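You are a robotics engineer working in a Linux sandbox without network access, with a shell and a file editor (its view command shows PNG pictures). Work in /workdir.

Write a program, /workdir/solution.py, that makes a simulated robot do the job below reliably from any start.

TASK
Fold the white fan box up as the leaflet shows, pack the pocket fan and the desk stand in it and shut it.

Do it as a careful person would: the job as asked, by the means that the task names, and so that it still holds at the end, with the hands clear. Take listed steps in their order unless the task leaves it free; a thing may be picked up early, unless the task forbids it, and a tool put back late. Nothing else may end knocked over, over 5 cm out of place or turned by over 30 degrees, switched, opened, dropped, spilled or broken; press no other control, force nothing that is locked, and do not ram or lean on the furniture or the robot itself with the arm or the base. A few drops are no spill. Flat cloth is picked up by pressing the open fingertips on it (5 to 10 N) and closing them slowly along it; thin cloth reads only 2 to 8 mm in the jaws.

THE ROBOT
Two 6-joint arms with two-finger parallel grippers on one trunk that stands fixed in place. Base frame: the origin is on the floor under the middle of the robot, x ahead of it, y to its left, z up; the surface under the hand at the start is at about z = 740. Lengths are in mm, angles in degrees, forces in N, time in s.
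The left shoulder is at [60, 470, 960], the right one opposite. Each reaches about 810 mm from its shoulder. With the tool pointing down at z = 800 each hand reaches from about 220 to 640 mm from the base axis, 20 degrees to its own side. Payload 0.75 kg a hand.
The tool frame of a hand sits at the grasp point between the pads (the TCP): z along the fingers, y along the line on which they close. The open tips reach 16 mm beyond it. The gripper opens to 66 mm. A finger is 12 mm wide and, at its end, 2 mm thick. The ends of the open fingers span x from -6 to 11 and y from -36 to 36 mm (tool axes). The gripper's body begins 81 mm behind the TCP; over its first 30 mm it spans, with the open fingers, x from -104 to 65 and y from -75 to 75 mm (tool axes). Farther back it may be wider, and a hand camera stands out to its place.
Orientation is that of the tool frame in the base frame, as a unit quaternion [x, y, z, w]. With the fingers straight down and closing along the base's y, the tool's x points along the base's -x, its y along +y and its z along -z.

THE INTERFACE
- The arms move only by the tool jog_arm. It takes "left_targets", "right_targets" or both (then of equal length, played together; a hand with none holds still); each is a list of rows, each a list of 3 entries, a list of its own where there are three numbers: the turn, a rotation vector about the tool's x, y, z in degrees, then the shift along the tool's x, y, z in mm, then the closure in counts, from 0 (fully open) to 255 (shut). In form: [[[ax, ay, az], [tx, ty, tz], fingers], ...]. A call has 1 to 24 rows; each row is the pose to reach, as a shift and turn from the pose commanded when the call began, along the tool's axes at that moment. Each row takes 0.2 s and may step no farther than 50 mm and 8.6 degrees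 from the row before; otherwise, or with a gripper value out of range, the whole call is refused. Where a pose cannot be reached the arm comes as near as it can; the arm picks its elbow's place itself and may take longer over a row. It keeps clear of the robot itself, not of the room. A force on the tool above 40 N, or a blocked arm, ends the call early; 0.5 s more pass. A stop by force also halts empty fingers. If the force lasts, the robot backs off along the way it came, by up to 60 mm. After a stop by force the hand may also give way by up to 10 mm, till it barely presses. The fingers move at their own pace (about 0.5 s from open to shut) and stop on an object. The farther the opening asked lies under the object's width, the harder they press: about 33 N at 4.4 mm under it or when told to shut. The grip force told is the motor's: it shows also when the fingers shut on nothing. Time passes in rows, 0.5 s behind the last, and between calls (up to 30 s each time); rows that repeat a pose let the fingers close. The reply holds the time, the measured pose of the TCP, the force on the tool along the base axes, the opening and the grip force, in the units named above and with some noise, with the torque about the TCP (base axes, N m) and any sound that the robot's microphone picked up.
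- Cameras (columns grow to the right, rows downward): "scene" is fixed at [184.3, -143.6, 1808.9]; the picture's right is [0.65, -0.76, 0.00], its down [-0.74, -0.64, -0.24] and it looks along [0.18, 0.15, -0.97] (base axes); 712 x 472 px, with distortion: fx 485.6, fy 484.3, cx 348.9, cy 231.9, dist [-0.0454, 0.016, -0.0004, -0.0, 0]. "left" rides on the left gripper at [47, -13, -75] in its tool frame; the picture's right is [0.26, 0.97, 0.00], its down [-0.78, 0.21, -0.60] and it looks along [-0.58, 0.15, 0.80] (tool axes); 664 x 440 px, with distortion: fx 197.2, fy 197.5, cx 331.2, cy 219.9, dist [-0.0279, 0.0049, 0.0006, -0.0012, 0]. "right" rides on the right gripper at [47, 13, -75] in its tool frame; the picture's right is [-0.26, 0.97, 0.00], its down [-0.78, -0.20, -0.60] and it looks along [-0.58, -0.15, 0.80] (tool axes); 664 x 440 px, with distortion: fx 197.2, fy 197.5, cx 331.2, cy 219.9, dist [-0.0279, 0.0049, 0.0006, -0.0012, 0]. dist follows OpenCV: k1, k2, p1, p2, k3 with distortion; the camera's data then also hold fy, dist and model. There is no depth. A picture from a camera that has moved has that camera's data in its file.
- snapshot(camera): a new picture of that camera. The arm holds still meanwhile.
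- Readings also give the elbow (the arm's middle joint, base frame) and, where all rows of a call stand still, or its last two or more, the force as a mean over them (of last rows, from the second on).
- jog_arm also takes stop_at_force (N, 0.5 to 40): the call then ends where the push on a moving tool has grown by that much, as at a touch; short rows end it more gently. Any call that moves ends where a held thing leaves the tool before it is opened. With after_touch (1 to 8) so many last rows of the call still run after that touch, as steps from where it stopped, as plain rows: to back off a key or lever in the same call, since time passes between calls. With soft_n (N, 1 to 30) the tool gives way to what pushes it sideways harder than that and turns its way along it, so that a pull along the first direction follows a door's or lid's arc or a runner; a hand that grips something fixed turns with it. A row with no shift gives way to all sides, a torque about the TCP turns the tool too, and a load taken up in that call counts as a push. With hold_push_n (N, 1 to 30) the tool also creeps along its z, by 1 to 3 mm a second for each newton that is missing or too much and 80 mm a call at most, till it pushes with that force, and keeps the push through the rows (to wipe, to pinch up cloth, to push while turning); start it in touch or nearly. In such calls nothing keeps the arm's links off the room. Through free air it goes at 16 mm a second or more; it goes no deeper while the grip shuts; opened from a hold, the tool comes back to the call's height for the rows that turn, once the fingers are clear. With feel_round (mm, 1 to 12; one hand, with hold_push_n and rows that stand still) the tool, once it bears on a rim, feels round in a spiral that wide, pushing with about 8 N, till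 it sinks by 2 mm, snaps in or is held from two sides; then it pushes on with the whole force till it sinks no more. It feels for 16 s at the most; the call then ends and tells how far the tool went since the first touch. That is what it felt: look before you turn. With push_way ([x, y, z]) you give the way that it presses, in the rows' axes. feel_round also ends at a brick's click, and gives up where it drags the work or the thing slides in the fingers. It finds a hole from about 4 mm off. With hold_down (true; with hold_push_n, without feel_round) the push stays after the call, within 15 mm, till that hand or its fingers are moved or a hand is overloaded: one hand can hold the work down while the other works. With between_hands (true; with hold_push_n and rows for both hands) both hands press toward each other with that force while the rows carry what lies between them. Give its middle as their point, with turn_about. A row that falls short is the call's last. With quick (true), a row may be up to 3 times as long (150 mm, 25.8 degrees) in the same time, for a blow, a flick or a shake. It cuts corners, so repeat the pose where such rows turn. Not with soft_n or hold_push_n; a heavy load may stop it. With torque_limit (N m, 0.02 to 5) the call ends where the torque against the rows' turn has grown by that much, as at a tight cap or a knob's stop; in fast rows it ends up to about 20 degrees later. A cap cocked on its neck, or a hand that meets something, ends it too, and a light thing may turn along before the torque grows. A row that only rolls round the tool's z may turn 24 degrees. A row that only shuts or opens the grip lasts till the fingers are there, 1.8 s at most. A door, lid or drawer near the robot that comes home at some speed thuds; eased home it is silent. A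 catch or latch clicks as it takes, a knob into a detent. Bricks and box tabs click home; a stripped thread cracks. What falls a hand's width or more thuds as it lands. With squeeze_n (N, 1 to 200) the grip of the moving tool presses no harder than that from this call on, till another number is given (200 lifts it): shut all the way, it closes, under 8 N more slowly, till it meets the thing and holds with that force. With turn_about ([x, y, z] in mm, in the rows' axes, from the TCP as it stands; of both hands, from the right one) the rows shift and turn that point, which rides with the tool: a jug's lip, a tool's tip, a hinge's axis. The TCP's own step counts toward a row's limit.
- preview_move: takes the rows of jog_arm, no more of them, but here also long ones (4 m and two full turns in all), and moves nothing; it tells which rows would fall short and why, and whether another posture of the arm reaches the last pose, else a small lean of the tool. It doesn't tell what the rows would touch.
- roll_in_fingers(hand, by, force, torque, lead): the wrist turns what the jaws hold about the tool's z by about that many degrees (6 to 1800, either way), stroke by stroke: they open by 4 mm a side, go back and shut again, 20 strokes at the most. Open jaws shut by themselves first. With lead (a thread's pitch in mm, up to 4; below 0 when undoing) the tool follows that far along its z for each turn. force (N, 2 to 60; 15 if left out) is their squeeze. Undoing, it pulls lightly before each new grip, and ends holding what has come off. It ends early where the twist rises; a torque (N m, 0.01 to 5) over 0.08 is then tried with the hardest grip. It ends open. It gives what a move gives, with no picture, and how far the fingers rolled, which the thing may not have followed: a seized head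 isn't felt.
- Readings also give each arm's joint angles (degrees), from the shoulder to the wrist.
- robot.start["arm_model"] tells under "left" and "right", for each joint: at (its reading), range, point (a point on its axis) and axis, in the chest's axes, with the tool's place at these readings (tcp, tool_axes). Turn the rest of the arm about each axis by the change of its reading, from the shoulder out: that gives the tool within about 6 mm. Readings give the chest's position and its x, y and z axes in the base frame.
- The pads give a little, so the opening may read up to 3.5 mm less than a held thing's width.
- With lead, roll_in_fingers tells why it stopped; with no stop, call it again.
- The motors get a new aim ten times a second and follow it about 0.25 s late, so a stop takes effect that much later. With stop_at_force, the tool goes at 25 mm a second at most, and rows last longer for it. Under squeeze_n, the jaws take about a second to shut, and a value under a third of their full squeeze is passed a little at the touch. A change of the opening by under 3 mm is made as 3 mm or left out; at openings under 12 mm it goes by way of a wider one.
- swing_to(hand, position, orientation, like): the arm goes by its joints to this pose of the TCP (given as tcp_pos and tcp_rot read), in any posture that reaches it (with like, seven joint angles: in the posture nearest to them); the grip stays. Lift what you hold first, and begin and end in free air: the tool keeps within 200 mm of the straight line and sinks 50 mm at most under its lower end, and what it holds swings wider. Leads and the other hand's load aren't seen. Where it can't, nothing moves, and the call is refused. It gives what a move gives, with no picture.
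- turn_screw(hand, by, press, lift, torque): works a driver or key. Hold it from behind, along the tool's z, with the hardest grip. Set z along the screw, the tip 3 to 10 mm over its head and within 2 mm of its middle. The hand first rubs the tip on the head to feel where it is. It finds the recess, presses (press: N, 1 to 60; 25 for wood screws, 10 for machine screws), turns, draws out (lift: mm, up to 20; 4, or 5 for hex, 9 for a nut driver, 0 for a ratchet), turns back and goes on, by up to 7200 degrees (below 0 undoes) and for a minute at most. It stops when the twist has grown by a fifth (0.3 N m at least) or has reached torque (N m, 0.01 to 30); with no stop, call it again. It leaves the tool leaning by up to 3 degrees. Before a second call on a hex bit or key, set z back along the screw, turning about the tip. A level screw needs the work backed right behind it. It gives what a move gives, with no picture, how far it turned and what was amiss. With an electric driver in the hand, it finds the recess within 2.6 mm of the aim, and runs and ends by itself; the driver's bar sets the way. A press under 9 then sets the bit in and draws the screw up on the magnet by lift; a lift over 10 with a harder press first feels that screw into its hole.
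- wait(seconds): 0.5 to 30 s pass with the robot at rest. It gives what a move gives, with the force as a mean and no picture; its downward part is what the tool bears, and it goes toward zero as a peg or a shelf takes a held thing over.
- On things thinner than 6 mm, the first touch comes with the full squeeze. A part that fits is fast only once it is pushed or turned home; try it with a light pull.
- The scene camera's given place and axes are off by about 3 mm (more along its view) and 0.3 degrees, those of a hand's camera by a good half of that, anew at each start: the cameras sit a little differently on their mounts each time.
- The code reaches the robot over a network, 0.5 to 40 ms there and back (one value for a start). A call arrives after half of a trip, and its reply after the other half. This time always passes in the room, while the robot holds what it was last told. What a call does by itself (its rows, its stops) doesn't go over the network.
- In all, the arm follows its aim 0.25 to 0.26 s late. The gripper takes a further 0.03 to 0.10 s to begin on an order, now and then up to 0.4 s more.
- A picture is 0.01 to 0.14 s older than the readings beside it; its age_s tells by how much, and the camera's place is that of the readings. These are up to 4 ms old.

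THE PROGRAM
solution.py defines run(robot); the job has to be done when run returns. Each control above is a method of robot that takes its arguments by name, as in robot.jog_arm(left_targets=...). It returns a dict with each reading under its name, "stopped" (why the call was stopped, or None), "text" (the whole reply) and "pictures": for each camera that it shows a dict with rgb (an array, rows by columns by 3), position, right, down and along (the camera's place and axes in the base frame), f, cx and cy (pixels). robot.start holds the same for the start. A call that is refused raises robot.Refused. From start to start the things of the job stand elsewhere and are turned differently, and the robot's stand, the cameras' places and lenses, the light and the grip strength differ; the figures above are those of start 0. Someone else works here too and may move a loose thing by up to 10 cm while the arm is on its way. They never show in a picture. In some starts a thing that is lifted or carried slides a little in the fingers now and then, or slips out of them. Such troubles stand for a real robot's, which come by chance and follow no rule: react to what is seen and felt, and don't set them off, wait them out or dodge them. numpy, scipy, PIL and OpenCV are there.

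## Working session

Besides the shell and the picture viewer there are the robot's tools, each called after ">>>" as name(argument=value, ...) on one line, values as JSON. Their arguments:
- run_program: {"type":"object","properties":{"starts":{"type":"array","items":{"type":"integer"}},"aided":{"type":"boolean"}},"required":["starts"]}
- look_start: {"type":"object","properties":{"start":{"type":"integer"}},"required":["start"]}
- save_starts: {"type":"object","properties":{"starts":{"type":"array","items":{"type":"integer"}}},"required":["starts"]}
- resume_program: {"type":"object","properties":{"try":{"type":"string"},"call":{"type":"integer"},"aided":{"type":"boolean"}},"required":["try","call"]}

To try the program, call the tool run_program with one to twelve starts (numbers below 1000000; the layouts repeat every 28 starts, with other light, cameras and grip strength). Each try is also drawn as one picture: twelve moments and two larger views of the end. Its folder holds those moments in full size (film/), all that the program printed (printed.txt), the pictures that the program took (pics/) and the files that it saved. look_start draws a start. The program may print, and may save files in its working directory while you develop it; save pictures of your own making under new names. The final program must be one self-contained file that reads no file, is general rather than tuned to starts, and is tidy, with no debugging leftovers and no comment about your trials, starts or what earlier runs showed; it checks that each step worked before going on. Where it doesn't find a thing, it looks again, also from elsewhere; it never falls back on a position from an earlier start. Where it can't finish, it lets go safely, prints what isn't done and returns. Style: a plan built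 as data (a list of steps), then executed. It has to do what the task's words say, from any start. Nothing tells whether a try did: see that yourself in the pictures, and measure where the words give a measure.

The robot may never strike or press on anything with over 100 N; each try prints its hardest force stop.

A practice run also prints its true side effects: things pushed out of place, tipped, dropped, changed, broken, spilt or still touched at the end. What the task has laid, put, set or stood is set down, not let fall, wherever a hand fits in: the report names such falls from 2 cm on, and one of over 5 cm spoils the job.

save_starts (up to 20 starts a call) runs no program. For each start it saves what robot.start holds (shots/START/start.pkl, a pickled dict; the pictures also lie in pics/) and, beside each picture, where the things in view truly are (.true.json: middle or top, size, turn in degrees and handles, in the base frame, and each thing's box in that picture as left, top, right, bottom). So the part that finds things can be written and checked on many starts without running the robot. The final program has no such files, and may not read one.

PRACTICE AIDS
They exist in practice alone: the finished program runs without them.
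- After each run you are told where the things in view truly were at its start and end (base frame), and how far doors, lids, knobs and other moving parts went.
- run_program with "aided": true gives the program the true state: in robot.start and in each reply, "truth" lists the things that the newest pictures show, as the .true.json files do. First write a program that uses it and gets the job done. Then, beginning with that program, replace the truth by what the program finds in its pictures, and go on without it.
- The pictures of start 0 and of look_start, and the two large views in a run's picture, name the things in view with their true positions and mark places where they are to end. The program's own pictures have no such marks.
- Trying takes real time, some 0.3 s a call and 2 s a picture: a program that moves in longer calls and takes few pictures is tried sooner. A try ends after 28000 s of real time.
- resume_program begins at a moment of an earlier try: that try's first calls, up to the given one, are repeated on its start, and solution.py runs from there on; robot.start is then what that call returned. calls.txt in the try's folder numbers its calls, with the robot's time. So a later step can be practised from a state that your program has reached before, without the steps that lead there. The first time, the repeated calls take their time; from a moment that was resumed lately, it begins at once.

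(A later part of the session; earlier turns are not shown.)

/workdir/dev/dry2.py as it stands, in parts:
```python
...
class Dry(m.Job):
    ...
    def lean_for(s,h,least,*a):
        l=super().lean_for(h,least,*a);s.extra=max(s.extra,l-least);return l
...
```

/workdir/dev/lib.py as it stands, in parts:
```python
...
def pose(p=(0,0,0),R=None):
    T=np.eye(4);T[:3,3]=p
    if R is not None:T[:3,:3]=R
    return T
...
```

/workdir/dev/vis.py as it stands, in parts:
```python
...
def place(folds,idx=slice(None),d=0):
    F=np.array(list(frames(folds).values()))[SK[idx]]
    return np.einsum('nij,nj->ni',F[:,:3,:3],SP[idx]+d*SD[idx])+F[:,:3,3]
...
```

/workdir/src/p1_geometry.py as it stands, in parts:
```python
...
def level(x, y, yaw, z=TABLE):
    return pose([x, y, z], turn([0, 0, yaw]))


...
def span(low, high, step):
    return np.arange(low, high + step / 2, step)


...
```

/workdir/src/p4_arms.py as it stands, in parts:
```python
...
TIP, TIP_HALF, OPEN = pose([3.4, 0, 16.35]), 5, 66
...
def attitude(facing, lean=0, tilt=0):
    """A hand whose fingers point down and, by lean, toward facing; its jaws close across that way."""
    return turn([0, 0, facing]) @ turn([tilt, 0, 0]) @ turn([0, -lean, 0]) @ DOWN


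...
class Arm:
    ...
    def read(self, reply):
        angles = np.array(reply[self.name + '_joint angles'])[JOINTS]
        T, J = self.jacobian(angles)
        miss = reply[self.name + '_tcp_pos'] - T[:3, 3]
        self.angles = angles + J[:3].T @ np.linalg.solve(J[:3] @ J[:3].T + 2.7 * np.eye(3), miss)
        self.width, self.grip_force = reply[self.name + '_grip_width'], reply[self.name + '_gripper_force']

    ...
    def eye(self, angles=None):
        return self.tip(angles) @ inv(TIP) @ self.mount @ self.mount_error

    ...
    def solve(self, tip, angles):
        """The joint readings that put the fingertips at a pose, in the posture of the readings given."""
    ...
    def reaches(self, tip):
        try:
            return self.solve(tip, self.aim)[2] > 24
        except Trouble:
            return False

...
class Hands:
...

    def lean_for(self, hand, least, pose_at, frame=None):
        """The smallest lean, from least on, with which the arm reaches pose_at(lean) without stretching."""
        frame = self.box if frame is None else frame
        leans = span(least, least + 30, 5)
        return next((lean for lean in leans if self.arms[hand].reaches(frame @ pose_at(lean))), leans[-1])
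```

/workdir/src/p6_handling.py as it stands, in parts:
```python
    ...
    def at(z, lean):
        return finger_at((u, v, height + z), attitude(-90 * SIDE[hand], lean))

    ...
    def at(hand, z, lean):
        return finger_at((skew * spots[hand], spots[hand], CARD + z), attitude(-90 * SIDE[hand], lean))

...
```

```bash
cd /workdir && cat src/p6*.py src/p7*.py
```

```text
# ---------------------------------------------------------------- holding and sliding the blank

def hold(job, hand, u, v, lean=30, force=22, width=6, height=CARD):
    """Presses the card down with one hand's fingertips."""
    def at(z, lean):
        return finger_at((u, v, height + z), attitude(-90 * SIDE[hand], lean))

    lean = job.lean_for(hand, lean, partial(at, 0))
    job.go(**{hand: [at(110, lean)]})
    job.glance(hand)
    job.go(**{hand: [Aim(at(80, lean), width), at(25, lean)]})
    job.go(step=8, **{hand: [at(6, lean), at(0, lean), pushing(0, 0, -force / 2), pushing(0, 0, -force)]})


def slide(job, goal, force=10):
    """Slides the blank over the table to goal, under the fingertips of both hands."""
    spots = {'left': 10 if job.folds['inner'] > 7 else 150, 'right': -195}
    skew = np.tan(np.radians(np.clip(place_of(job.box)[2], -35, 35))) / 2

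    def at(hand, z, lean):
        return finger_at((skew * spots[hand], spots[hand], CARD + z), attitude(-90 * SIDE[hand], lean))

    leans = {hand: max(job.lean_for(hand, 10, partial(at, hand, 0), frame) for frame in (job.box, goal)) for hand in HANDS}
    job.go(**{hand: [at(hand, 110, leans[hand])] for hand in HANDS})
    job.glance('left')
    job.go(**{hand: [Aim(at(hand, 80, leans[hand]), 20), at(hand, 25, leans[hand])] for hand in HANDS})
    job.go(step=8, **{hand: [at(hand, 6, leans[hand]), at(hand, 0, leans[hand]), pushing(0, 0, -force / 2),
                             pushing(0, 0, -force)] for hand in HANDS})
    paths = {}
    for hand in HANDS:
        tips = [blend(job.box, goal, t) @ job.aimed(hand) for t in np.linspace(0, 1, 11)]
        pulls = [.8 * force * (B - A)[:2, 3] / max(np.linalg.norm((B - A)[:2, 3]), .6) for A, B in zip(tips, tips[1:])]
        paths[hand] = [Aim(T, None, (*pull, -force)) for T, pull in zip(tips[1:], pulls)]
    job.go(np.eye(4), step=12, rest=2, **paths)
    job.box = goal
    job.go(**{hand: [pushing(0, 0, -force)] for hand in HANDS})
    job.lift_off(*HANDS)


Station = namedtuple('Station', 'x yaw below above')


def station_place(job, station):
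    """Where the box is to lie for a step: well on the table, in reach, and clear of the fan and the stand."""
    x = max(station.x, min(job.first_x - 95, 365))
    room = np.array([(u, v) for u in span(-120, 120, 20) for v in (-300, 80 if job.folds['front'] > 80 else 200)]
                    + [(u, v) for u in (-170, 170) for v in (-235, 125)])
    outlines = [apply(level(*job.places[name]), np.c_[THINGS[name].outline(0), np.zeros(len(THINGS[name].outline(0)))])
                for name in THINGS if name not in job.packed]

    def cost(y):
        intrusion = 0
        for outline in outlines:
            hull = cv2.convexHull(apply(level(x, y, station.yaw), np.c_[room, 0 * room[:, 0]])[:, :2].astype(np.float32))
            intrusion += max(0, 12 + max(cv2.pointPolygonTest(hull, (p[0], p[1]), True) for p in outline))
        return intrusion + .1 * abs(y - 30)

    y = min(span(-40, 100, 5), key=cost)
    return np.array([x, y, station.yaw]), cost(job.box[1, 3]) - cost(y)


def bring_to(job, station):
    for leeway in (0, 3, 6, 15):
        place, crowding = station_place(job, station)
        dx, dy, dyaw = place_of(job.box) - place
        if -station.below - leeway <= dx <= station.above + leeway and abs(dyaw) < 4 + leeway / 2 \
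                and abs(dy) < 25 + leeway and crowding < 8 + 2 * leeway:
            return
        slide(job, level(*place))
        job.survey()
    raise Trouble('the blank does not slide to its place')


# ---------------------------------------------------------------- bending a flat panel up

# A crease's frame has x outward along the flat panel; the hand faces along its y (way = 1) or against it.
Crease = namedtuple('Crease', 'place length hand way pinch bend holder rest_angle')
Pinch = namedtuple('Pinch', 'along lean roll')
Bend = namedtuple('Bend', 'along lean ramp peak most dwell')
CREASES = {
    'far side': Crease((126.5, 0, 0), 53.2, 'left', -1, Pinch(35, 25, 30), Bend(35, 30, 6, 148, 10, 10), (-45, -17), 88),
    'near side': Crease((-126.5, 0, 180), 53.2, 'left', 1, Pinch(-45, 0, 30), Bend(-35, 15, 6, 148, 9, 10), (45, -17), 88),
    'inner': Crease((0, 123.9, 90), 51.6, 'left', -1, Pinch(30, 0, 30), Bend(-30, 5, 10, 90, 16, 4), (-30, -12, 38), 35),
    'far wing': Crease((122, -191, 0), 45, 'right', 1, Pinch(0, 15, 34), Bend(0, 15, 10, 172, 8, 4), (0, 0, 15), 97),
    'near wing': Crease((-122, -191, 180), 45, 'right', -1, Pinch(0, 15, 34), Bend(0, 15, 10, 172, 8, 4), (0, 0, 15), 97),
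    'flap': Crease((0, -235.2, -90), 44.5, 'right', 1, Pinch(0, 15, 34), Bend(0, 15, 10, 100, 14, 4), (0, 0, 15), 53)}
SPRING_SET = .575


def pinch_up(job, crease):
    """Pinches a flat panel between its edge and a finger pressed on its neighbour, and rolls it up a little."""
    hand, arm, (along, lean, roll) = crease.hand, job.arms[crease.hand], crease.pinch

    def go(*aims, **options):
        job.go(job.box @ level(*crease.place, z=0), **options, **{hand: aims})

    def at(tilt, x, z, width, lean):
        return finger_at((x, along, z), turn([0, tilt, 0]) @ attitude(90 * crease.way, lean), crease.way, width)

    x = crease.length + 6 - OPEN
    at = partial(at, lean=job.lean_for(hand, lean, partial(at, 0, x, 0, OPEN), job.box @ level(*crease.place, z=0)))
    go(Aim(at(2.5, x, 95, OPEN), OPEN))
    job.glance(hand)
    go(at(2.5, x, 25, OPEN))
    go(at(2.5, x, 10, OPEN), step=8)
    job.settle(hand)
    go(at(2.5, x, CARD, OPEN), pushing(0, 0, -6), step=3)
    go(Aim(None, crease.length + 1, (-3, 0, -6)), rest=3, squeeze=30)
    width = arm.width
    x = (inv(job.box @ level(*crease.place, z=0)) @ arm.tip())[0, 3] - width / 2
    try:
        go(Aim(at(2.5, x, CARD, width), None, (0, 0, -12)), pushing(0, 0, -20))
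        job.grip(hand, crease.length - 8, squeeze=14)
        go(*[Aim(at(tilt, x, CARD, width), None, (-2, 0, -20)) for tilt in (-8, -roll)], swing=4)
        job.wait(2)
        go(at(-.75 * roll, x, CARD, width), at(-roll / 2, x, CARD, width), pushing(0, 0, 0), step=6, swing=5)
    except Slipped:
        pass
    go(*[Aim(at(-roll / 2, x - 8, 6, OPEN), OPEN, (0, 0, 0))] * 3, at(-roll / 2, x - 8, 25, OPEN), at(0, x - 8, 70, OPEN),
       step=4, squeeze=200)


def bend_over(job, crease, angle, peak):
    """Bends a panel that stands at angle on to peak with the outer finger, and keeps it there a while."""
    hand, length, (along, lean, ramp, _, most, dwell) = crease.hand, crease.length, crease.bend

    def go(*aims, **options):
        job.go(job.box @ level(*crease.place, z=0), **options, **{hand: aims})

    def at(x, z, lean):
        return finger_at((x, along, z), turn([0, ramp, 0]) @ attitude(90 * crease.way, lean), -crease.way)

    def under(angle, force=2.5, depth=15):
        (c, s), pad = unit(angle), unit(85 - ramp)
        if angle < 85 - ramp:
            edge = np.array([length * c + HALF * s, HALF + length * s - HALF * c])
            point = edge - pad * min(depth, (edge[1] - 2) / pad[1])
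        else:
            point = (length - depth) * c + HALF * s, HALF + (length - depth) * s - HALF * c
        push = -s - np.interp(angle, [35, 65], [2.8, 0]), 0, c * np.interp(angle, [30, 60], [.3, 1])
        return Aim(at(*point), None, force * np.array(push))

    at = partial(at, lean=job.lean_for(hand, lean, partial(at, length + 10, 0), job.box @ level(*crease.place, z=0)))
    outside, low, first = (length + 10, 2.5, 8) if angle < 55 else (length * unit(angle)[0] + 28, length - 15, 66)
    go(Aim(at(outside, 95), OPEN))
    job.glance(hand)
    go(at(outside, low + 18))
    go(at(outside, low), step=6)
    go(*[under(a) for a in span(first, 66, 6)], step=5)
    go(*[under(a) for a in np.linspace(66, peak, 11)], step=8, rest=1)
    job.press_on(hand, most, 2)
    for _ in range(dwell // 2):
        job.press_on(hand, most, 1)
        job.wait(1.3)
    clear = max(22, length * unit(SPRING_SET * peak - 15)[0] + 12)
    go(*[under(a, 0) for a in np.linspace(peak, 75, 7)], at(clear, length - 15), at(clear, length + 30), step=14)


def fold_panel(job, name):
    crease = CREASES[name]
    hold(job, OTHER[crease.hand], *crease.holder)
    if job.folds[name] < 7:
        pinch_up(job, crease)
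        job.folds[name] = 13
        job.survey([name], [crease.hand], behind=270)
        if job.folds[name] < 7:
            raise Trouble(f'the {name} did not come up from the table')
    peak = job.peaks.get(name, crease.bend.peak)
    if name in job.peaks and job.folds[name] > crease.rest_angle / 2:
        peak = min(peak + (crease.rest_angle - job.folds[name]) / SPRING_SET, peak + 20, 176)
    bend_over(job, crease, job.folds[name], peak)
    job.peaks[name], job.folds[name] = peak, crease.rest_angle
    job.lift_off(OTHER[crease.hand])


# ---------------------------------------------------------------- the ears and the side walls

def fold_ear(job, name, peak=147, radius=43, height=17):
    """Swings an ear of a standing side wall inward with the corner of the outer finger."""
    su, sv = 1 if 'far' in name else -1, 1 if 'front' in name else -1
    hand = 'left' if sv > 0 else 'right'

    def at(angle, lean, z=height, off=HALF, force=0):
        (c, s), width = unit(angle), np.interp(angle, [-30, 0, 45], [OPEN, 44, 34])
        R = attitude(-sv * (90 - su * np.interp(angle, [70, 155], [0, 55])), lean)
        point = np.array([su * (127.5 - radius * s + off * c), sv * (60.7 + radius * c + off * s), z])
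        return Aim(pose(point - R[:, 1] * su * sv * width / 2 + R[:, 0] * TIP_HALF, R), width,
                   (-su * c * force, -sv * s * force, 0))

    first = int(np.clip(job.folds[name] - 3, -33, -15))
    hold(job, OTHER[hand], -45 * su, -17 * sv)
    at = partial(at, lean=job.lean_for(hand, 22, lambda lean: at(45, lean).pose))
    job.go(**{hand: [at(first, z=110, off=16)]})
    job.glance(hand)
    job.go(**{hand: [at(first, z=68, off=16)]})
    job.go(step=12, **{hand: [at(first, off=16)]})
    peak += 6 * job.attempt
    job.go(step=7, **{hand: [at(a, force=1.5 * (a > 0)) for a in (*range(first, peak - 8, 15), peak)]})
    job.press_on(hand, 8)
    job.wait(3)
    job.go(step=12, **{hand: [at(a) for a in (135, 120, 100, 80)] + [at(75, off=12), at(75, z=90, off=12)]})
    job.folds[name] = 85
    job.go(**{hand: [pose([0, 130 * sv, 150], attitude(-90 * sv, 27))]})
    job.lift_off(OTHER[hand])


def square_side(job, name):
    """Pushes a side wall upright again, as folding its ears leaves it leaning outward."""
    su = 1 if 'far' in name else -1

    def at(u, z, lean):
        return Aim(finger_at((su * u, 35, z), attitude(-90, lean), su, 60), 60)

    hold(job, 'right', -45 * su, -17)
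    at = partial(at, lean=job.lean_for('left', 30, lambda lean: at(150, 40, lean).pose))
    job.go(left=[at(150, 100)])
    job.glance('left')
    job.go(step=10, left=[at(150, 39)])
    job.go(step=4, rest=3, left=[at(123 - 2 * job.attempt, 39)])
    job.go(step=8, left=[at(145, 39), at(145, 90)])
    job.folds[name] = 89
    job.go(left=[pose([0, 130, 150], attitude(-90, 27))])
    job.lift_off('right')


# ---------------------------------------------------------------- the rolled front wall

RIM_V, RIM_Z = 60.8, 55.9


def on_inner(front, rim, inner, r):
    """(v, z) of the point on the inner wall's under side that is r from its crease, and the way it bends."""
    angle = front + rim + inner
    point = (64.1, HALF) + 53.1 * unit(front) + 6.7 * unit(front + rim) + r * unit(angle) + HALF * unit(angle - 90)
    return point, angle


def inner_edge(job):
    return on_inner(job.folds['front'], job.folds['rim'], job.folds['inner'], 54.6)[0]


def raise_front(job, u=30):
    """Bends the front wall up against the ears with the outer finger under the creased inner wall."""
    def at(v, z, push=(0, 0)):
        return Aim(finger_at((u, v, z), attitude(0, 5, -27), 1), OPEN, np.r_[0, push])

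    def under(front):
        point, angle = on_inner(front, 5, 72, 10)
        return at(*point, np.interp(front, [0, 30, 90], [11, 9, 8]) * unit(angle + 75))

    hold(job, 'right', *CREASES['inner'].holder)
    v, z = inner_edge(job)
    job.go(left=[at(v + 12, 110)])
    job.glance('left')
    job.go(step=12, left=[at(v + 12, z + 5), at(v + 4, z - 8), at(140, 10), at(130, 10)])
    job.follow(5, left=[under(front) for front in (0, 8, 16, 26, 38, 50, 62, 74, 84, 90)])
    job.go(step=10, left=[under(front)._replace(push=(0, 0, 0)) for front in (75, 60, 48)] + [at(125, 55), at(135, 115)])
    job.folds['front'] = 45
    job.lift_off('right')


def roll_front(job, u=30):
    """Rolls the inner wall over the ears, pinches it against the front wall and presses its tabs home."""
    def at(v, z, push=(0, 0), width=OPEN):
        return Aim(finger_at((u, v, z), attitude(0, 5), -1, width), width, np.r_[0, push])

    def rolling(front, rim, inner, force):
        (v, z), angle = on_inner(front, rim, inner, 36)
        return at(v + 2 * unit(angle)[1], z, force * unit(angle + 75))

    def closing(rim, inner, force):
        (v, z), angle = on_inner(90, rim, inner, 42)
        return at(v, z, force * unit(angle + 75), min(OPEN, 76 - v))

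    hold(job, 'right', *CREASES['inner'].holder)
    outside = max(inner_edge(job)[0] + 18, 130)
    job.go(left=[at(outside, 125)])
    job.glance('left')
    job.go(left=[at(outside, 75)])
    job.follow(4, 6, left=[rolling(*k) for k in ((46, 2, 34, 1), (60, 3, 40, 2), (75, 5, 48, 3), (90, 7, 56, 4),
                                                  (92, 9, 68, 5), (92, 10, 80, 6), (92, 15, 92, 6), (92, 25, 100, 6))])
    path = [closing(*k) for k in ((13, 120, 6), (13, 132, 7), (18, 136, 12), (30, 132, 16), (42, 128, 19), (52, 125, 21))]
    held = job.aimed('right')
    job.follow(4, left=path, right=[Aim(held, None, np.array([0, -.7 * aim.push[1], -22])) for aim in path])
    job.grip('left', 0, squeeze=28, rest=7)
    job.arms['left'].aim = job.arms['left'].angles
    job.go(rest=6, squeeze=13, left=[pushing(0, 0, 0)], right=[pushing(0, 0, -10)])
    if not 5 < job.arms['left'].width < 14:
        raise Trouble('the inner wall is not pinched against the front wall')
    job.folds.update(front=90, rim=58, inner=121)
    press_tabs_home(job)


def press_tabs_home(job):
    """With the left hand pinching the rolled wall, presses on its top, at last with both hands."""
    def right_at(z, v=59.5):
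        return Aim(pose([-65, v, z], attitude(90, 18, -20)), 0)

    def press(*forces):
        for right, left in forces:
            job.go(rest=3, right=[pushing(0, 0, -right)], left=[pushing(0, 0, -left)])

    clicks = job.clicks
    job.lift_off('right', height=80)
    job.go(right=[right_at(95, -10)._replace(width=OPEN)])
    job.glance('right')
    job.go(right=[right_at(80, -10), right_at(76)])
    job.go(step=6, right=[right_at(66), right_at(59)])
    for forces in ((10, 8), (18, 16), (25, 22), (30, 27), (30, 27), (30, 27)):
        if job.clicks < clicks + 2:
            press(forces)
    job.go(left=[pushing(0, 0, 0)])
    job.grip('left', 30)
    job.go(step=12, left=[job.risen('left', 70), Aim(pose([55, RIM_V, 70], attitude(0, 5)), 0)], rest=2)
    job.go(step=5, left=[pose([55, RIM_V, RIM_Z], attitude(0, 5))])
    press((25, 12), (28, 22), (30, 28), (30, 28))
    job.lift_off(*HANDS)
    job.folds.update(rim=88, inner=92)


# ---------------------------------------------------------------- packing

# The hand, where it grips along the thing and how high, the width there, and the thing's u in the box.
Packing = namedtuple('Packing', 'hand grip_at height width u')
PACKING = {'fan': Packing('left', 12, 6, 30, 28), 'stand': Packing('right', 0, 5, 46, -86)}
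PACKED_V = -7


def take(job, name):
    """Grips a thing that lies on the table; returns the hand's pose in the thing's frame."""
    (hand, grip_at, height, width, _), arm = PACKING[name], job.arms[PACKING[name].hand]
    job.locate(name, hand)
    for z in (110, 110, 110, 45):
        place = job.places[name]
        facing = wrap(place[2] + 20, 90) - 20 if name == 'fan' else 20
        lean = job.lean_for(hand, 15, lambda a: pose([grip_at, 0, height], attitude(facing - place[2], a)), level(*place))
        grasp = pose([grip_at, 0, height], attitude(facing - place[2], lean))
        job.go(level(*place), **{hand: [Aim(pose([0, 0, z]) @ grasp, OPEN)]})
        near = place + grid(span(-130, 130, 10), span(-130, 130, 10), THINGS[name].turns)
        score, job.places[name] = find_thing([job.snap(hand)], name, near)
        if score < .5:
            raise Trouble(f'the {name} is no longer where it was')
        if np.abs(job.places[name] - place)[:2].max() < 12:
            break
    grasp = pose([grip_at, 0, height], attitude(facing - job.places[name][2], lean))
    job.go(level(*job.places[name]), **{hand: [pose([0, 0, 40]) @ grasp]})
    job.go(level(*job.places[name]), step=10, **{hand: [grasp]})
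    job.grip(hand, 0, squeeze=25, rest=7)
    if abs(arm.width - width + 1.5) > 5:
        raise Trouble(f'the {name} is not between the fingers')
    return grasp


def pack(job, name):
    (hand, _, _, width, u), arm = PACKING[name], job.arms[PACKING[name].hand]
    job.go(np.eye(4), step=45, **{OTHER[hand]: [PARKED[OTHER[hand]]]})
    grasp = take(job, name)
    yaw = 180 * (grasp[0, 0] > 0) if name == 'fan' else -place_of(grasp)[2] + 180
    goal = level(u, PACKED_V, yaw, CARD) @ grasp
    job.go(step=15, **{hand: [job.risen(hand, 85)]})
    job.go(step=20, **{hand: [pose([0, 0, 75]) @ goal]})
    if arm.width < width - 8:
        raise Slipped(f'the {name} has slipped out')
    job.glance(hand)
    job.go(step=8, **{hand: [pose([0, 0, 1]) @ goal, pushing(0, 0, -4)]})
    job.go(rest=3, squeeze=200, **{hand: [Aim(None, width + 12, (0, 0, 0))]})
    job.go(step=15, **{hand: [pose([0, 0, 80]) @ goal]})
    job.packed.add(name)


# ---------------------------------------------------------------- shutting

def on_lid(back, lid, r, depth):
    """(v, z) of the point r along the lid from its crease and depth toward its inside, and that inward way."""
    inward = unit(90 - back - lid)
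    return (-64.1, HALF) + 52.9 * unit(180 - back) + r * unit(180 - back - lid) + depth * inward, inward


def hold_rim(job):
    hold(job, 'left', -10, RIM_V + 1, lean=50, force=18, width=30, height=RIM_Z - 1)


def raise_back(job, peak=65):
    """Takes the near wing and lifts the lid by it, so that the back wall stays bent a little."""
    def at(back, depth=15, width=None, force=0):
        point, inward = on_lid(back, 0, 46 + (depth - 15) * min(1, 55 / depth) - 3, depth)
        lean = job.folds['near wing'] - 90
        R = turn([-back, 0, 0]) @ turn([0, lean, 0]) @ attitude(90, 35)
        return Aim(pose([-122 + depth * np.tan(np.radians(lean)), *point], R), width, (0, *(force * inward)))

    hold_rim(job)
    back = job.folds['back']
    job.go(right=[at(back, 110, OPEN)])
    job.glance('right')
    job.go(right=[at(back, 55, 28)])
    job.go(step=8, right=[at(back, 15)])
    job.grip('right', 0, squeeze=25, rest=5)
    job.go(step=8, swing=4, rest=2, right=[at(a, force=2.5) for a in span(back + 5, peak + 5 * job.attempt, 5)])
    job.wait(8)
    job.go(step=10, right=[at(a) for a in np.linspace(peak, .55 * peak, 4)])
    job.grip('right', 28)
    job.go(step=15, right=[at(.55 * peak, 55), at(.55 * peak, 90)])
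    job.folds['back'] = 25
    job.go(step=12, left=[pushing(0, 0, 0), job.risen('left', 120)])


def behind_lid(back, lid, r, push=(0, 0), lean=55):
    """The right hand's fingertips on the outside of the lid; under its end while it is still low."""
    R = attitude(90, lean)
    if back + lid < 58:
        point = on_lid(back, lid, 119.6, -HALF)[0] + 30 * unit(lean - 103) + 9.4 * R[1:, 0]
    else:
        point = on_lid(back, lid, r, -HALF - TIP_HALF * abs(unit(180 - back - lid - lean)[1]))[0]
    return Aim(pose([-10, *point], R), 40, np.r_[0, push])


def before_flap(opening, flap, force=0, off=0, lean=45):
    """The left hand's fingertips on the flap of a lid that stands open by an angle."""
    way = opening - flap
    out = HALF + 1 + off + TIP_HALF * abs(unit(way + lean)[1])
    point = on_lid(90, 90 - opening, 118.2, 0)[0] + 30 * unit(way) + out * unit(way + 90)
    return Aim(pose([-10, *point], attitude(-90, lean)), 40, np.array([0, -force, 0]))


def shut_lid(job):
    """Pushes the back wall up and the lid over, bends the flap in behind the front wall and presses the lid down."""
    def left_at(v, z):
        return pose([-10, v, z], attitude(-90, 50))

    back, lid, flap = (job.folds[name] for name in ('back', 'lid', 'flap'))
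    hold_rim(job)
    start = behind_lid(back, lid, 82).pose
    job.go(right=[Aim(pose([0, v, z]) @ start, 40) for v, z in ((-70, 150), (-70, 0), (-12, 0))])
    job.go(step=10, right=[behind_lid(a, lid, np.interp(a + lid, [58, 90], [82, 55]), (2, 0)) for a in np.linspace(back, 90, 9)])
    job.go(step=8, right=[behind_lid(90, a, 55, 4.3 * unit(-a)) for a in np.linspace(max(lid, 8), 50, 6)])
    job.go(step=12, left=[pushing(0, 0, 0), left_at(75, 68), left_at(105, 95), left_at(105, 140), before_flap(40, flap, off=18)])
    stages = [(40, flap), (40, 70), (40, 82), (40, 94), (39, 104), (38, 112), (36, 114), (32, 114), (28, 113), (24, 111),
              (20, 109), (16, 107)]
    forces = [np.clip(6 * (bent - flap), 0, 260) / 28 * unit(bent - opening)[1] for opening, bent in stages]
    job.follow(7, left=[before_flap(*stage, force) for stage, force in zip(stages, forces)],
               right=[behind_lid(90, 90 - stage[0], 55, (1.5 + .7 * force, -3.5)) for stage, force in zip(stages, forces)])
    job.go(step=5, left=[pushing(0, 0, 0), left_at(75, 70), left_at(110, 100)], right=[pushing(0, 0, -5)])
    job.go(step=4, right=[behind_lid(90, 92, 55, (0, -8), 45)])
    job.go(rest=3, right=[pushing(0, 0, -18)])
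    job.lift_off('right', height=150)
    job.folds.update(back=89, lid=93, flap=86)
    job.wait(5)


# ---------------------------------------------------------------- the plan

FAR, NEAR = Station(335, -8, 15, 12), Station(416, -8, 4, 12)
MIDDLE, TURNED = Station(385, -8, 10, 14), Station(388, 8, 6, 16)

# wanted: the range that each hinge is to end in; a step is tried again till they do, and may at last miss by slack.
Step = namedtuple('Step', 'what action station wanted slack', defaults=(None, {}, 0))


def ear_step(name):
    return Step(f'fold the {name} in', partial(fold_ear, name=name), MIDDLE, {name: (78, 100)}, 8)


def panel_step(what, name, station, low, high, slack):
    return Step(what, partial(fold_panel, name=name), station, {name: (low, high)}, slack)


PLAN = [
    Step('find the blank, the fan and the stand', get_bearings),
    panel_step('fold the far side up', 'far side', FAR, 85, 100, 4),
    panel_step('fold the near side up', 'near side', NEAR, 85, 100, 4),
    *[ear_step(f'{end} {wall} ear') for wall in ('front', 'back') for end in ('far', 'near')],
    *[Step(f'square the {name}', partial(square_side, name=name), MIDDLE, {name: (87, 100)}, 4)
      for name in ('far side', 'near side')],
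    panel_step('crease the inner wall', 'inner', MIDDLE, 27, 60, 5),
    Step('fold the front wall up', raise_front, MIDDLE, {'front': (35, 100)}, 5),
    Step('roll the inner wall over till its tabs click', roll_front, MIDDLE, {'front': (83, 97), 'inner': (80, 110)}),
    panel_step('fold the far wing in', 'far wing', MIDDLE, 89, 110, 3),
    panel_step('fold the near wing in', 'near wing', TURNED, 89, 110, 3),
    panel_step('crease the flap', 'flap', TURNED, 46, 75, 6),
    Step('pack the fan', partial(pack, name='fan'), TURNED),
    Step('pack the stand', partial(pack, name='stand')),
    Step('lift the back wall', raise_back, None, {'back': (16, 100)}, 4),
    Step('shut the lid', shut_lid, None, {'back': (80, 100), 'lid': (84, 105)})]
TRIES = 4


def let_go(job):
    """Takes the load off both hands, opens them, lifts them clear and parks them."""
    for hand in HANDS:
        for move in (lambda: job.go(**{hand: [pushing(0, 0, 0)]}),
                     lambda: job.grip(hand, min(job.arms[hand].width + 15, OPEN)),
                     lambda: job.lift_off(hand, height=170),
                     lambda: job.swing(hand, PARKED[hand])):
            try:
                move()
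            except Trouble:
                pass


def as_wanted(job, step, slack=0):
    return all(low - slack <= job.folds[name] <= high + slack for name, (low, high) in step.wanted.items())


def carry_out(job, step):
    """Does a step and looks at the outcome, again if need be; returns what is amiss in the end."""
    amiss, behind = None, 270 if any(BLANK.hangs_on(name, 'back') for name in step.wanted) else 110
    for job.attempt in range(TRIES):
        try:
            if amiss and job.calibrated:
                job.survey(list(step.wanted), behind=behind)
            if step.wanted and as_wanted(job, step):
                return None
            if step.station:
                bring_to(job, step.station)
            step.action(job)
            job.survey(list(step.wanted), behind=behind)
            if as_wanted(job, step, step.slack * (job.attempt > 1)):
                return None
            amiss = ', '.join(f'the {name} stands at {job.folds[name]:.0f} degrees' for name in step.wanted)
        except Trouble as trouble:
            amiss = str(trouble)
            let_go(job)
    return amiss


def run(robot):
    job = Job(robot)
    for number, step in enumerate(PLAN):
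        amiss = carry_out(job, step)
        if amiss:
            print(f'Could not {step.what}: {amiss}.')
            print('Not done: ' + '; '.join(later.what for later in PLAN[number:]) + '.')
            break
    else:
        print('The box is folded, packed and shut.')
    let_go(job)
```

```bash
cd /workdir && cat dev/harness.py dev/newlib.py dev/dry2.py; cat dev/o
```

```text
"""Dev wrapper: runs src/p*.py with logging, saved states and pictures."""
import sys,os,traceback;sys.path.insert(0,'/workdir/dev')
from newlib import *
class Proxy:
    def __init__(s,robot,n=0):
        s.robot=robot;s.start=robot.start;s.Refused=robot.Refused;s.n=n;s.out=open('out.txt','a',buffering=1);s.job=None;s.truth={};s.seen={};s.log=[];s.tags=[]
        s.note(robot.start)
    def say(s,*a):print(s.n,*a,file=s.out)
    def note(s,r):
        for t in r.get('truth') or []:s.truth[t['name']]=t
    def __getattr__(s,k):
        def f(**a):
            try:r=getattr(s.robot,k)(**a)
            except s.Refused as e:s.say('!! refused',k,str(e)[:200]);raise
            s.n+=1;s.note(r);s.last=r
            for l in r['text'].split('\n'):
                if not l.startswith(('left_','right_','time','chest','left joints','right joints','taken','stops so')) and l.strip():s.say('>>',l[:200])
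            return r
        return f
    def tline(s):
        tr=list(s.truth.values());o=[];b=s.truth.get('white fan box')
        if not b:return ''
        o.append('| %d,%d,%d,%d'%(*b['centre'],truth_of(tr,'white fan box')[2])+(f" tilt{b['tilt']}" if b['tilt'] else ''))
        for n,a in truth_folds(tr).items():
            if abs(a-s.seen.get(n,0))>=1.5:o.append(f'{short(n)}={a:.0f}');s.seen[n]=a
        for n in('pocket fan','desk stand'):
            if n in s.truth:
                c=np.array(s.truth[n]['centre'])
                if np.abs(c-s.seen.get(n,0)).max()>3:o.append(f"{n.split()[1]}@{c.astype(int)}{s.truth[n]['yaw']:.0f}"+(f" tilt{s.truth[n]['tilt']}" if s.truth[n]['tilt'] else ''));s.seen[n]=c
        return ' '.join(o)
def instrument(m,P):
    f=lambda x,p=0:','.join(f'{v:.{p}f}' for v in x)
    def where():
        st=[x for x in traceback.extract_stack() if '/src/p' in x.filename and x.filename.split('/')[-1][1] in '567' and x.name not in('go','press','<lambda>','<listcomp>')]
        return f'{st[-1].name}:{st[-1].lineno}' if st else ''
    call=m.Hands.call
    def call2(s,control,**a):
        r=call(s,control,**a)
        if control!='snapshot':
            I=m.inv(s.box);hs=[h for h in m.HANDS if h+'_targets' in a or a.get('hand')==h]
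            P.say('.',where(),*[f"{h[0]}:{f((I@s.arms[h].tip())[:3,3],1)} e{f(-I[:3,:3]@s.arms[h].lag(),1)} w{s.arms[h].width:.0f} p{f(I[:3,:3]@s.arms[h].push)} F{f(I[:3,:3]@r[h+'_ft_force'])}" for h in hs],P.tline())
        return r
    m.Hands.call=call2
    snap=m.Job.snap
    def snap2(s,c):
        v=snap(s,c);p=dict(v.picture);p['rgb']=cv2.imencode('.png',p['rgb'])[1]
        os.makedirs('shots',exist_ok=True)
        pickle.dump(dict(n=P.n,cam=c,pic=p,eye=v.eye,cast=np.median(s.casts[c],0),box=s.box,folds=dict(s.folds),truth=list(P.truth.values()),where=where(),angles={h:a.angles for h,a in s.arms.items()},places=dict(s.places)),open(f'shots/{P.n:04d}.pkl','wb'))
        return v
    m.Job.snap=snap2
    def fits(name):
        g=getattr(m,name)
        def h(*a,**k):
            r=g(*a,**k);P.fit=r;return r
        setattr(m,name,h)
    fits('fit_card')
    def wrap(name):
        g=getattr(m.Job,name)
        def h(s,*a,**k):
            B=s.box
            try:return g(s,*a,**k)
            finally:
                tr=list(P.truth.values());tb=truth_of(tr,'white fan box');tf=truth_folds(tr);ch=a[0] if name=='survey' and a else []
                P.say(name,a[0] if name!='survey' else '',f(m.place_of(s.box),1),'d',f(m.place_of(m.inv(B)@s.box),1),f'n{P.fit.found} s{P.fit.share:.2f}','err '+f(m.place_of(s.box)-tb,1) if tb is not None else '',
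                      *([f"{short(n)}{'*'*(n in ch)}={v:.0f}"+(f'/{tf[n]:.0f}' if n in tf else '') for n,v in s.folds.items() if n in ch or abs(v-tf.get(n,v))>3] if name=='survey' else []))
        setattr(m.Job,name,h)
    wrap('survey');wrap('glance')
    ft=m.find_thing
    def ft2(v,n,p):
        r=ft(v,n,p);t=truth_of(list(P.truth.values()),{'fan':'pocket fan','stand':'desk stand'}[n]);P.say('find',n,len(v),f'{r[0]:.2f}',f(r[1]),'' if t is None else 'true '+f(t));return r
    m.find_thing=ft2
    cal=m.Job.calibrate
    def cal2(s,x):
        r=cal(s,x);P.say('cal',r,*[f(a.offsets,1) for a in s.arms.values()]);return r
    m.Job.calibrate=cal2
    ti=m.Trouble.__init__
    def ti2(s,*a):
        ti(s,*a)
        if not any(x.name=='reaches' for x in traceback.extract_stack()):P.say('!! trouble',where(),*a)
    m.Trouble.__init__=ti2
def main(robot,resume=None,first=0,last=99,exp=None):
    m=load();n=0
    os.system('cat /workdir/src/p*.py > program.py')
    if resume:
        st=pickle.load(open(glob.glob(f'/workdir/runs/{resume}*/state{first}.pkl')[0],'rb'));n=st['n']
    P=Proxy(robot,n);instrument(m,P)
    if resume:job=m.Job.__new__(m.Job);job.__dict__.update(st['job']);job.robot=P;P.truth={**st['truth'],**P.truth}
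    else:job=m.Job(P)
    def keep(k):pickle.dump(dict(n=P.n,truth=P.truth,job={a:b for a,b in job.__dict__.items() if a!='robot'}),open(f'state{k}.pkl','wb'))
    try:
        if exp:return exp(m,job,P)
        for k,step in list(enumerate(m.PLAN))[first:last+1]:
            keep(k);P.say(f'== {k} {step.what}');amiss=m.carry_out(job,step)
            if amiss:P.say('!! FAILED',amiss);break
        else:keep(k+1);P.say('== DONE')
        if last==99:m.let_go(job)
    except Exception:P.say('!! CRASH',traceback.format_exc()[-900:])
import sys,glob,pickle,json,time
import numpy as np,cv2
np.set_printoptions(precision=1,suppress=True,linewidth=200)
def load(parts='1234567'):
    import types
    m=types.ModuleType('job');sys.modules['job']=m
    for f in sorted(glob.glob('/workdir/src/p*.py')):
        if f.split('/')[-1][1] in parts:exec(compile(open(f).read(),f,'exec'),m.__dict__)
    return m
TRUTH={'front wall':'front','wall top':'rim','inner wall':'inner','back wall':'back','lid':'lid','lid flap':'flap'}
for a,b in(('left','far'),('right','near')):
    TRUTH.update({a+' side':b+' side',a+' front ear':b+' front ear',a+' back ear':b+' back ear',a+' lid wing':b+' wing'})
def truth_folds(tr):return {TRUTH[t['name'][14:]]:t['now'] for t in tr or [] if t['name'][14:] in TRUTH and 'now' in t}
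def truth_of(tr,n):
    t=[t for t in tr or [] if t['name']==n]
    return np.array([*t[0]['centre'][:2],(t[0]['yaw']+(180 if 'box' in n else 0)+180)%360-180]) if t else None
def short(n):
    w=n.split()
    return n if len(w)==1 else w[0][0].upper()+''.join(x[0] for x in w[1:])
def sheet(ims,out='/tmp/m.png',cols=3):
    h=max(i.shape[0] for i in ims);w=max(i.shape[1] for i in ims);W=np.zeros((h*((len(ims)+cols-1)//cols),w*cols,3),np.uint8)
    for k,i in enumerate(ims):W[h*(k//cols):h*(k//cols)+i.shape[0],w*(k%cols):w*(k%cols)+i.shape[1]]=i
    cv2.imwrite(out,W[...,::-1])
def overlay(m,v,eye,box,folds,S=2,size=(640,400),edges=True,tag=''):
    im=cv2.resize(v.picture['rgb'],None,fx=S,fy=S,interpolation=cv2.INTER_CUBIC)
    if edges:
        for p in v.edges[False]:
            y,x=int(p[1]*S+S/2),int(p[0]*S+S/2)
            if 0<=y<im.shape[0] and 0<=x<im.shape[1]:im[y,x]=(0,0,255)
    pts,loc,pan,n,miss,found=v.match(m.inv(box)@eye,m.BLANK.frames(folds),2.5);px=v.project(loc)
    for p,f in zip(px,found):cv2.circle(im,(int(p[0]*S+S/2),int(p[1]*S+S/2)),1,(0,200,0) if f else(255,0,0),-1)
    c=(px.max(0)+px.min(0))/2*S if len(px) else np.array(im.shape[1::-1])/2
    im=cv2.getRectSubPix(im,size,tuple(map(float,c)))
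    if v.camera!='scene':im=im[::-1,::-1].copy()
    cv2.putText(im,tag,(4,14),0,.5,(255,255,0));return im
import sys;sys.path.insert(0,'/workdir/dev')
from newlib import *
m=load()
class R:
    start=pickle.load(open('/workdir/shots/21/start.pkl','rb'))
class Dry(m.Job):
    def call(s,c,**a):
        for x in s.arms.values():x.angles=x.aim;x.width=66*(1-x.closure/255) if x.closure<250 else s.held
        return dict(stopped=None,text='')
    def play(s,rows,**o):
        for h,r in rows.items():
            a=s.arms[h];a.ordered,a.closure=r[-1]
            for T,c in r:
                t=m.apply(T,[0,0,16.5])
                if t[2]<790:s.minx=min(s.minx,t[0])
            s.mine=min(s.mine,a.aim[2])
        s.call('')
    def swing(s,h,T):a=s.arms[h];a.angles=a.solve(T,a.angles);a.let_be()
    def glance(s,h):pass
    def locate(s,*a):pass
    def snap(s,c):return None
    def survey(s,changed=(),hands=m.HANDS,behind=110):
        s.go(step=40,**{h:[s.risen(h,150),m.Aim(m.pose([0,110 if h=='left' else -behind,170],m.attitude(-90*m.SIDE[h],27)),66)] for h in hands})
    def lean_for(s,h,least,*a):
        l=super().lean_for(h,least,*a);s.extra=max(s.extra,l-least);return l
if __name__=='__main__':
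  for y in map(float,sys.argv[1:]):
    j=Dry(R());j.places={'fan':np.array([450,350,30.]),'stand':np.array([400,-350,0.])};m.find_thing=lambda v,n,p:(1,j.places[n]);o=[];j.park()
    for k,st in enumerate(m.PLAN[1:],1):
        if st.station:j.box=m.level(st.station.x+(8 if st.station is not m.NEAR else 0),y,st.station.yaw)
        j.minx=999;j.mine=99;j.extra=0;j.held={11:9,15:29,16:45}.get(k,2)
        try:j.survey();st.action(j);o.append(f'{k}:x{j.minx:.0f}e{j.mine:.0f}'+(f'+{j.extra:.0f}' if j.extra else ''))
        except m.Trouble as t:o.append(f'{k}:{t}');j.park()
    print(y,*o)
#!/bin/bash
cd /workdir; d=$(ls -dt runs/*_start* | head -1); echo $d; cat $d/out.txt | cut -c1-260 | tail -${N:-80}
ulimit -v 2500000; export OMP_NUM_THREADS=1
[ -n "$1" ] && timeout 100 python3 dev/show.py - "$@"
true
```

```bash
cd /workdir && python3 - <<'E'
import re
def sub(f,a,b,n=1):
    s=open(f).read();assert s.count(a)>=1,(f,a);open(f,'w').write(s.replace(a,b) if n==0 else s.replace(a,b,n))
p4='src/p4_arms.py';p6='src/p6_handling.py'
sub(p4,'''    def lean_for(self, hand, least, pose_at, frame=None):
        """The smallest lean, from least on, with which the arm reaches pose_at(lean) without stretching."""
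        frame = self.box if frame is None else frame
        leans = span(least, least + 30, 5)
        return next((lean for lean in leans if self.arms[hand].reaches(frame @ pose_at(lean))), leans[-1])
''','''    def lean_for(self, hand, least, poses_at, frame=None):
        """The smallest lean, from least on, with which the arm reaches all poses_at(lean) without stretching."""
        frame, arm, leans = self.box if frame is None else frame, self.arms[hand], span(least, least + 35, 5)
        return next((lean for lean in leans if all(arm.reaches(frame @ T) for T in poses_at(lean))), leans[-1])
''')
sub(p4,"return self.solve(tip, self.aim)[2] > 24","return self.solve(tip, self.aim)[2] > 21")
sub(p6,"lean = job.lean_for(hand, lean, partial(at, 0))","lean = job.lean_for(hand, lean, lambda lean: (at(0, lean), at(110, lean)))")
sub(p6,"leans = {hand: max(job.lean_for(hand, 10, partial(at, hand, 0), frame) for frame in (job.box, goal)) for hand in HANDS}",
"""leans = {hand: job.lean_for(hand, 10, lambda lean: [frame @ at(hand, z, lean) for frame in (job.box, goal) for z in (0, 110)],
                                np.eye(4)) for hand in HANDS}""")
sub(p6,"""    at = partial(at, lean=job.lean_for(hand, lean, partial(at, 0, x, 0, OPEN), job.box @ level(*crease.place, z=0)))
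""","""    at = partial(at, lean=job.lean_for(hand, lean, lambda lean: (at(2.5, x, 95, OPEN, lean), at(-roll, x, 0, 50, lean)),
                                       job.box @ level(*crease.place, z=0)))
""")
sub(p6,"""    at = partial(at, lean=job.lean_for(hand, lean, partial(at, length + 10, 0), job.box @ level(*crease.place, z=0)))
""","""    at = partial(at, lean=job.lean_for(hand, lean, lambda lean: [at(length + 10, z, lean) for z in (0, 95)],
                                       job.box @ level(*crease.place, z=0)))
""")
sub(p6,"job.lean_for(hand, 22, lambda lean: at(45, lean).pose))","job.lean_for(hand, 22, lambda lean: [at(first, lean, 110, 16).pose] + [\n        at(a, lean).pose for a in (first, 45, 90, peak)]))")
sub(p6,"job.lean_for('left', 30, lambda lean: at(150, 40, lean).pose))","job.lean_for('left', 30, lambda lean: [at(150, z, lean).pose for z in (39, 100)]))")
sub(p6,"lambda a: pose([grip_at, 0, height], attitude(facing - place[2], a)), level(*place))","lambda a: [pose([grip_at, 0, z], attitude(facing - place[2], a)) for z in (0, 110)], level(*place))")
E
ulimit -v 2500000; export OMP_NUM_THREADS=1; timeout 500 python3 dev/dry2.py -40 -25 30 80 100
```

```text
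-40.0 1:the left arm cannot reach [499. -30. 767.] 2:x265e54 3:the left arm cannot reach [533.  44. 765.] 4:x282e65 5:x342e78 6:x254e52 7:x338e41+20 8:x279e81 9:x353e54 10:x353e65 11:x323e22 12:the left arm cannot reach [456.  13. 870.] 13:x275e46 14:x386e46 15:the left arm cannot reach [437. -41. 824.] 16:x314e93 17:x304e81 18:x371e93
-25.0 1:the left arm cannot reach [499. -16. 813.] 2:x264e60 3:x338e33 4:x282e70 5:x342e75 6:x254e57 7:x338e37+10 8:x279e83 9:x353e60 10:x353e70 11:x323e36 12:x381e50 13:x275e53 14:x386e53 15:the left arm cannot reach [437. -26. 787.] 16:x314e89 17:x304e76 18:x370e92
30.0 1:x289e42 2:x264e63 3:x338e53 4:x281e70 5:x342e58 6:x254e70 7:x338e48 8:x278e70 9:x353e77 10:x353e83 11:x323e57 12:x380e64 13:x275e72 14:x385e72 15:x439e56 16:x314e73 17:x304e56 18:x370e82
80.0 1:x289e57 2:x264e44 3:x338e64 4:x280e53 5:x342e44+5 6:x254e50 7:x338e61 8:x278e53 9:x353e77 10:x353e77 11:x323e19 12:the right arm cannot reach [337. 148. 870.] 13:x275e72 14:x384e72 15:x439e72 16:x315e53 17:the right arm cannot reach [290. -27. 835.] 18:x371e69
100.0 1:x290e62 2:x264e44+5 3:x339e65 4:x280e44 5:x342e43+10 6:x254e39 7:x339e65 8:x277e44 9:x353e71 10:x353e71 11:the right arm cannot reach [337. 168. 816.] 12:x379e47 13:x275e66 14:x384e66 15:x439e66 16:x315e42 17:the right arm cannot reach [291. -15. 832.] 18:x371e63
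```

```bash
cd /workdir; ls runs | tail -5; ls shots | head -50 | tr '\n' ' '
```

```text
079_start16
079_start22
079_start3
079_start5
080_start21
0 1 10 11 12 13 14 15 16 17 18 19 2 20 21 22 23 24 25 26 27 28 29 3 30 31 32 33 34 35 36 37 38 39 4 5 6 7 8 9 
```

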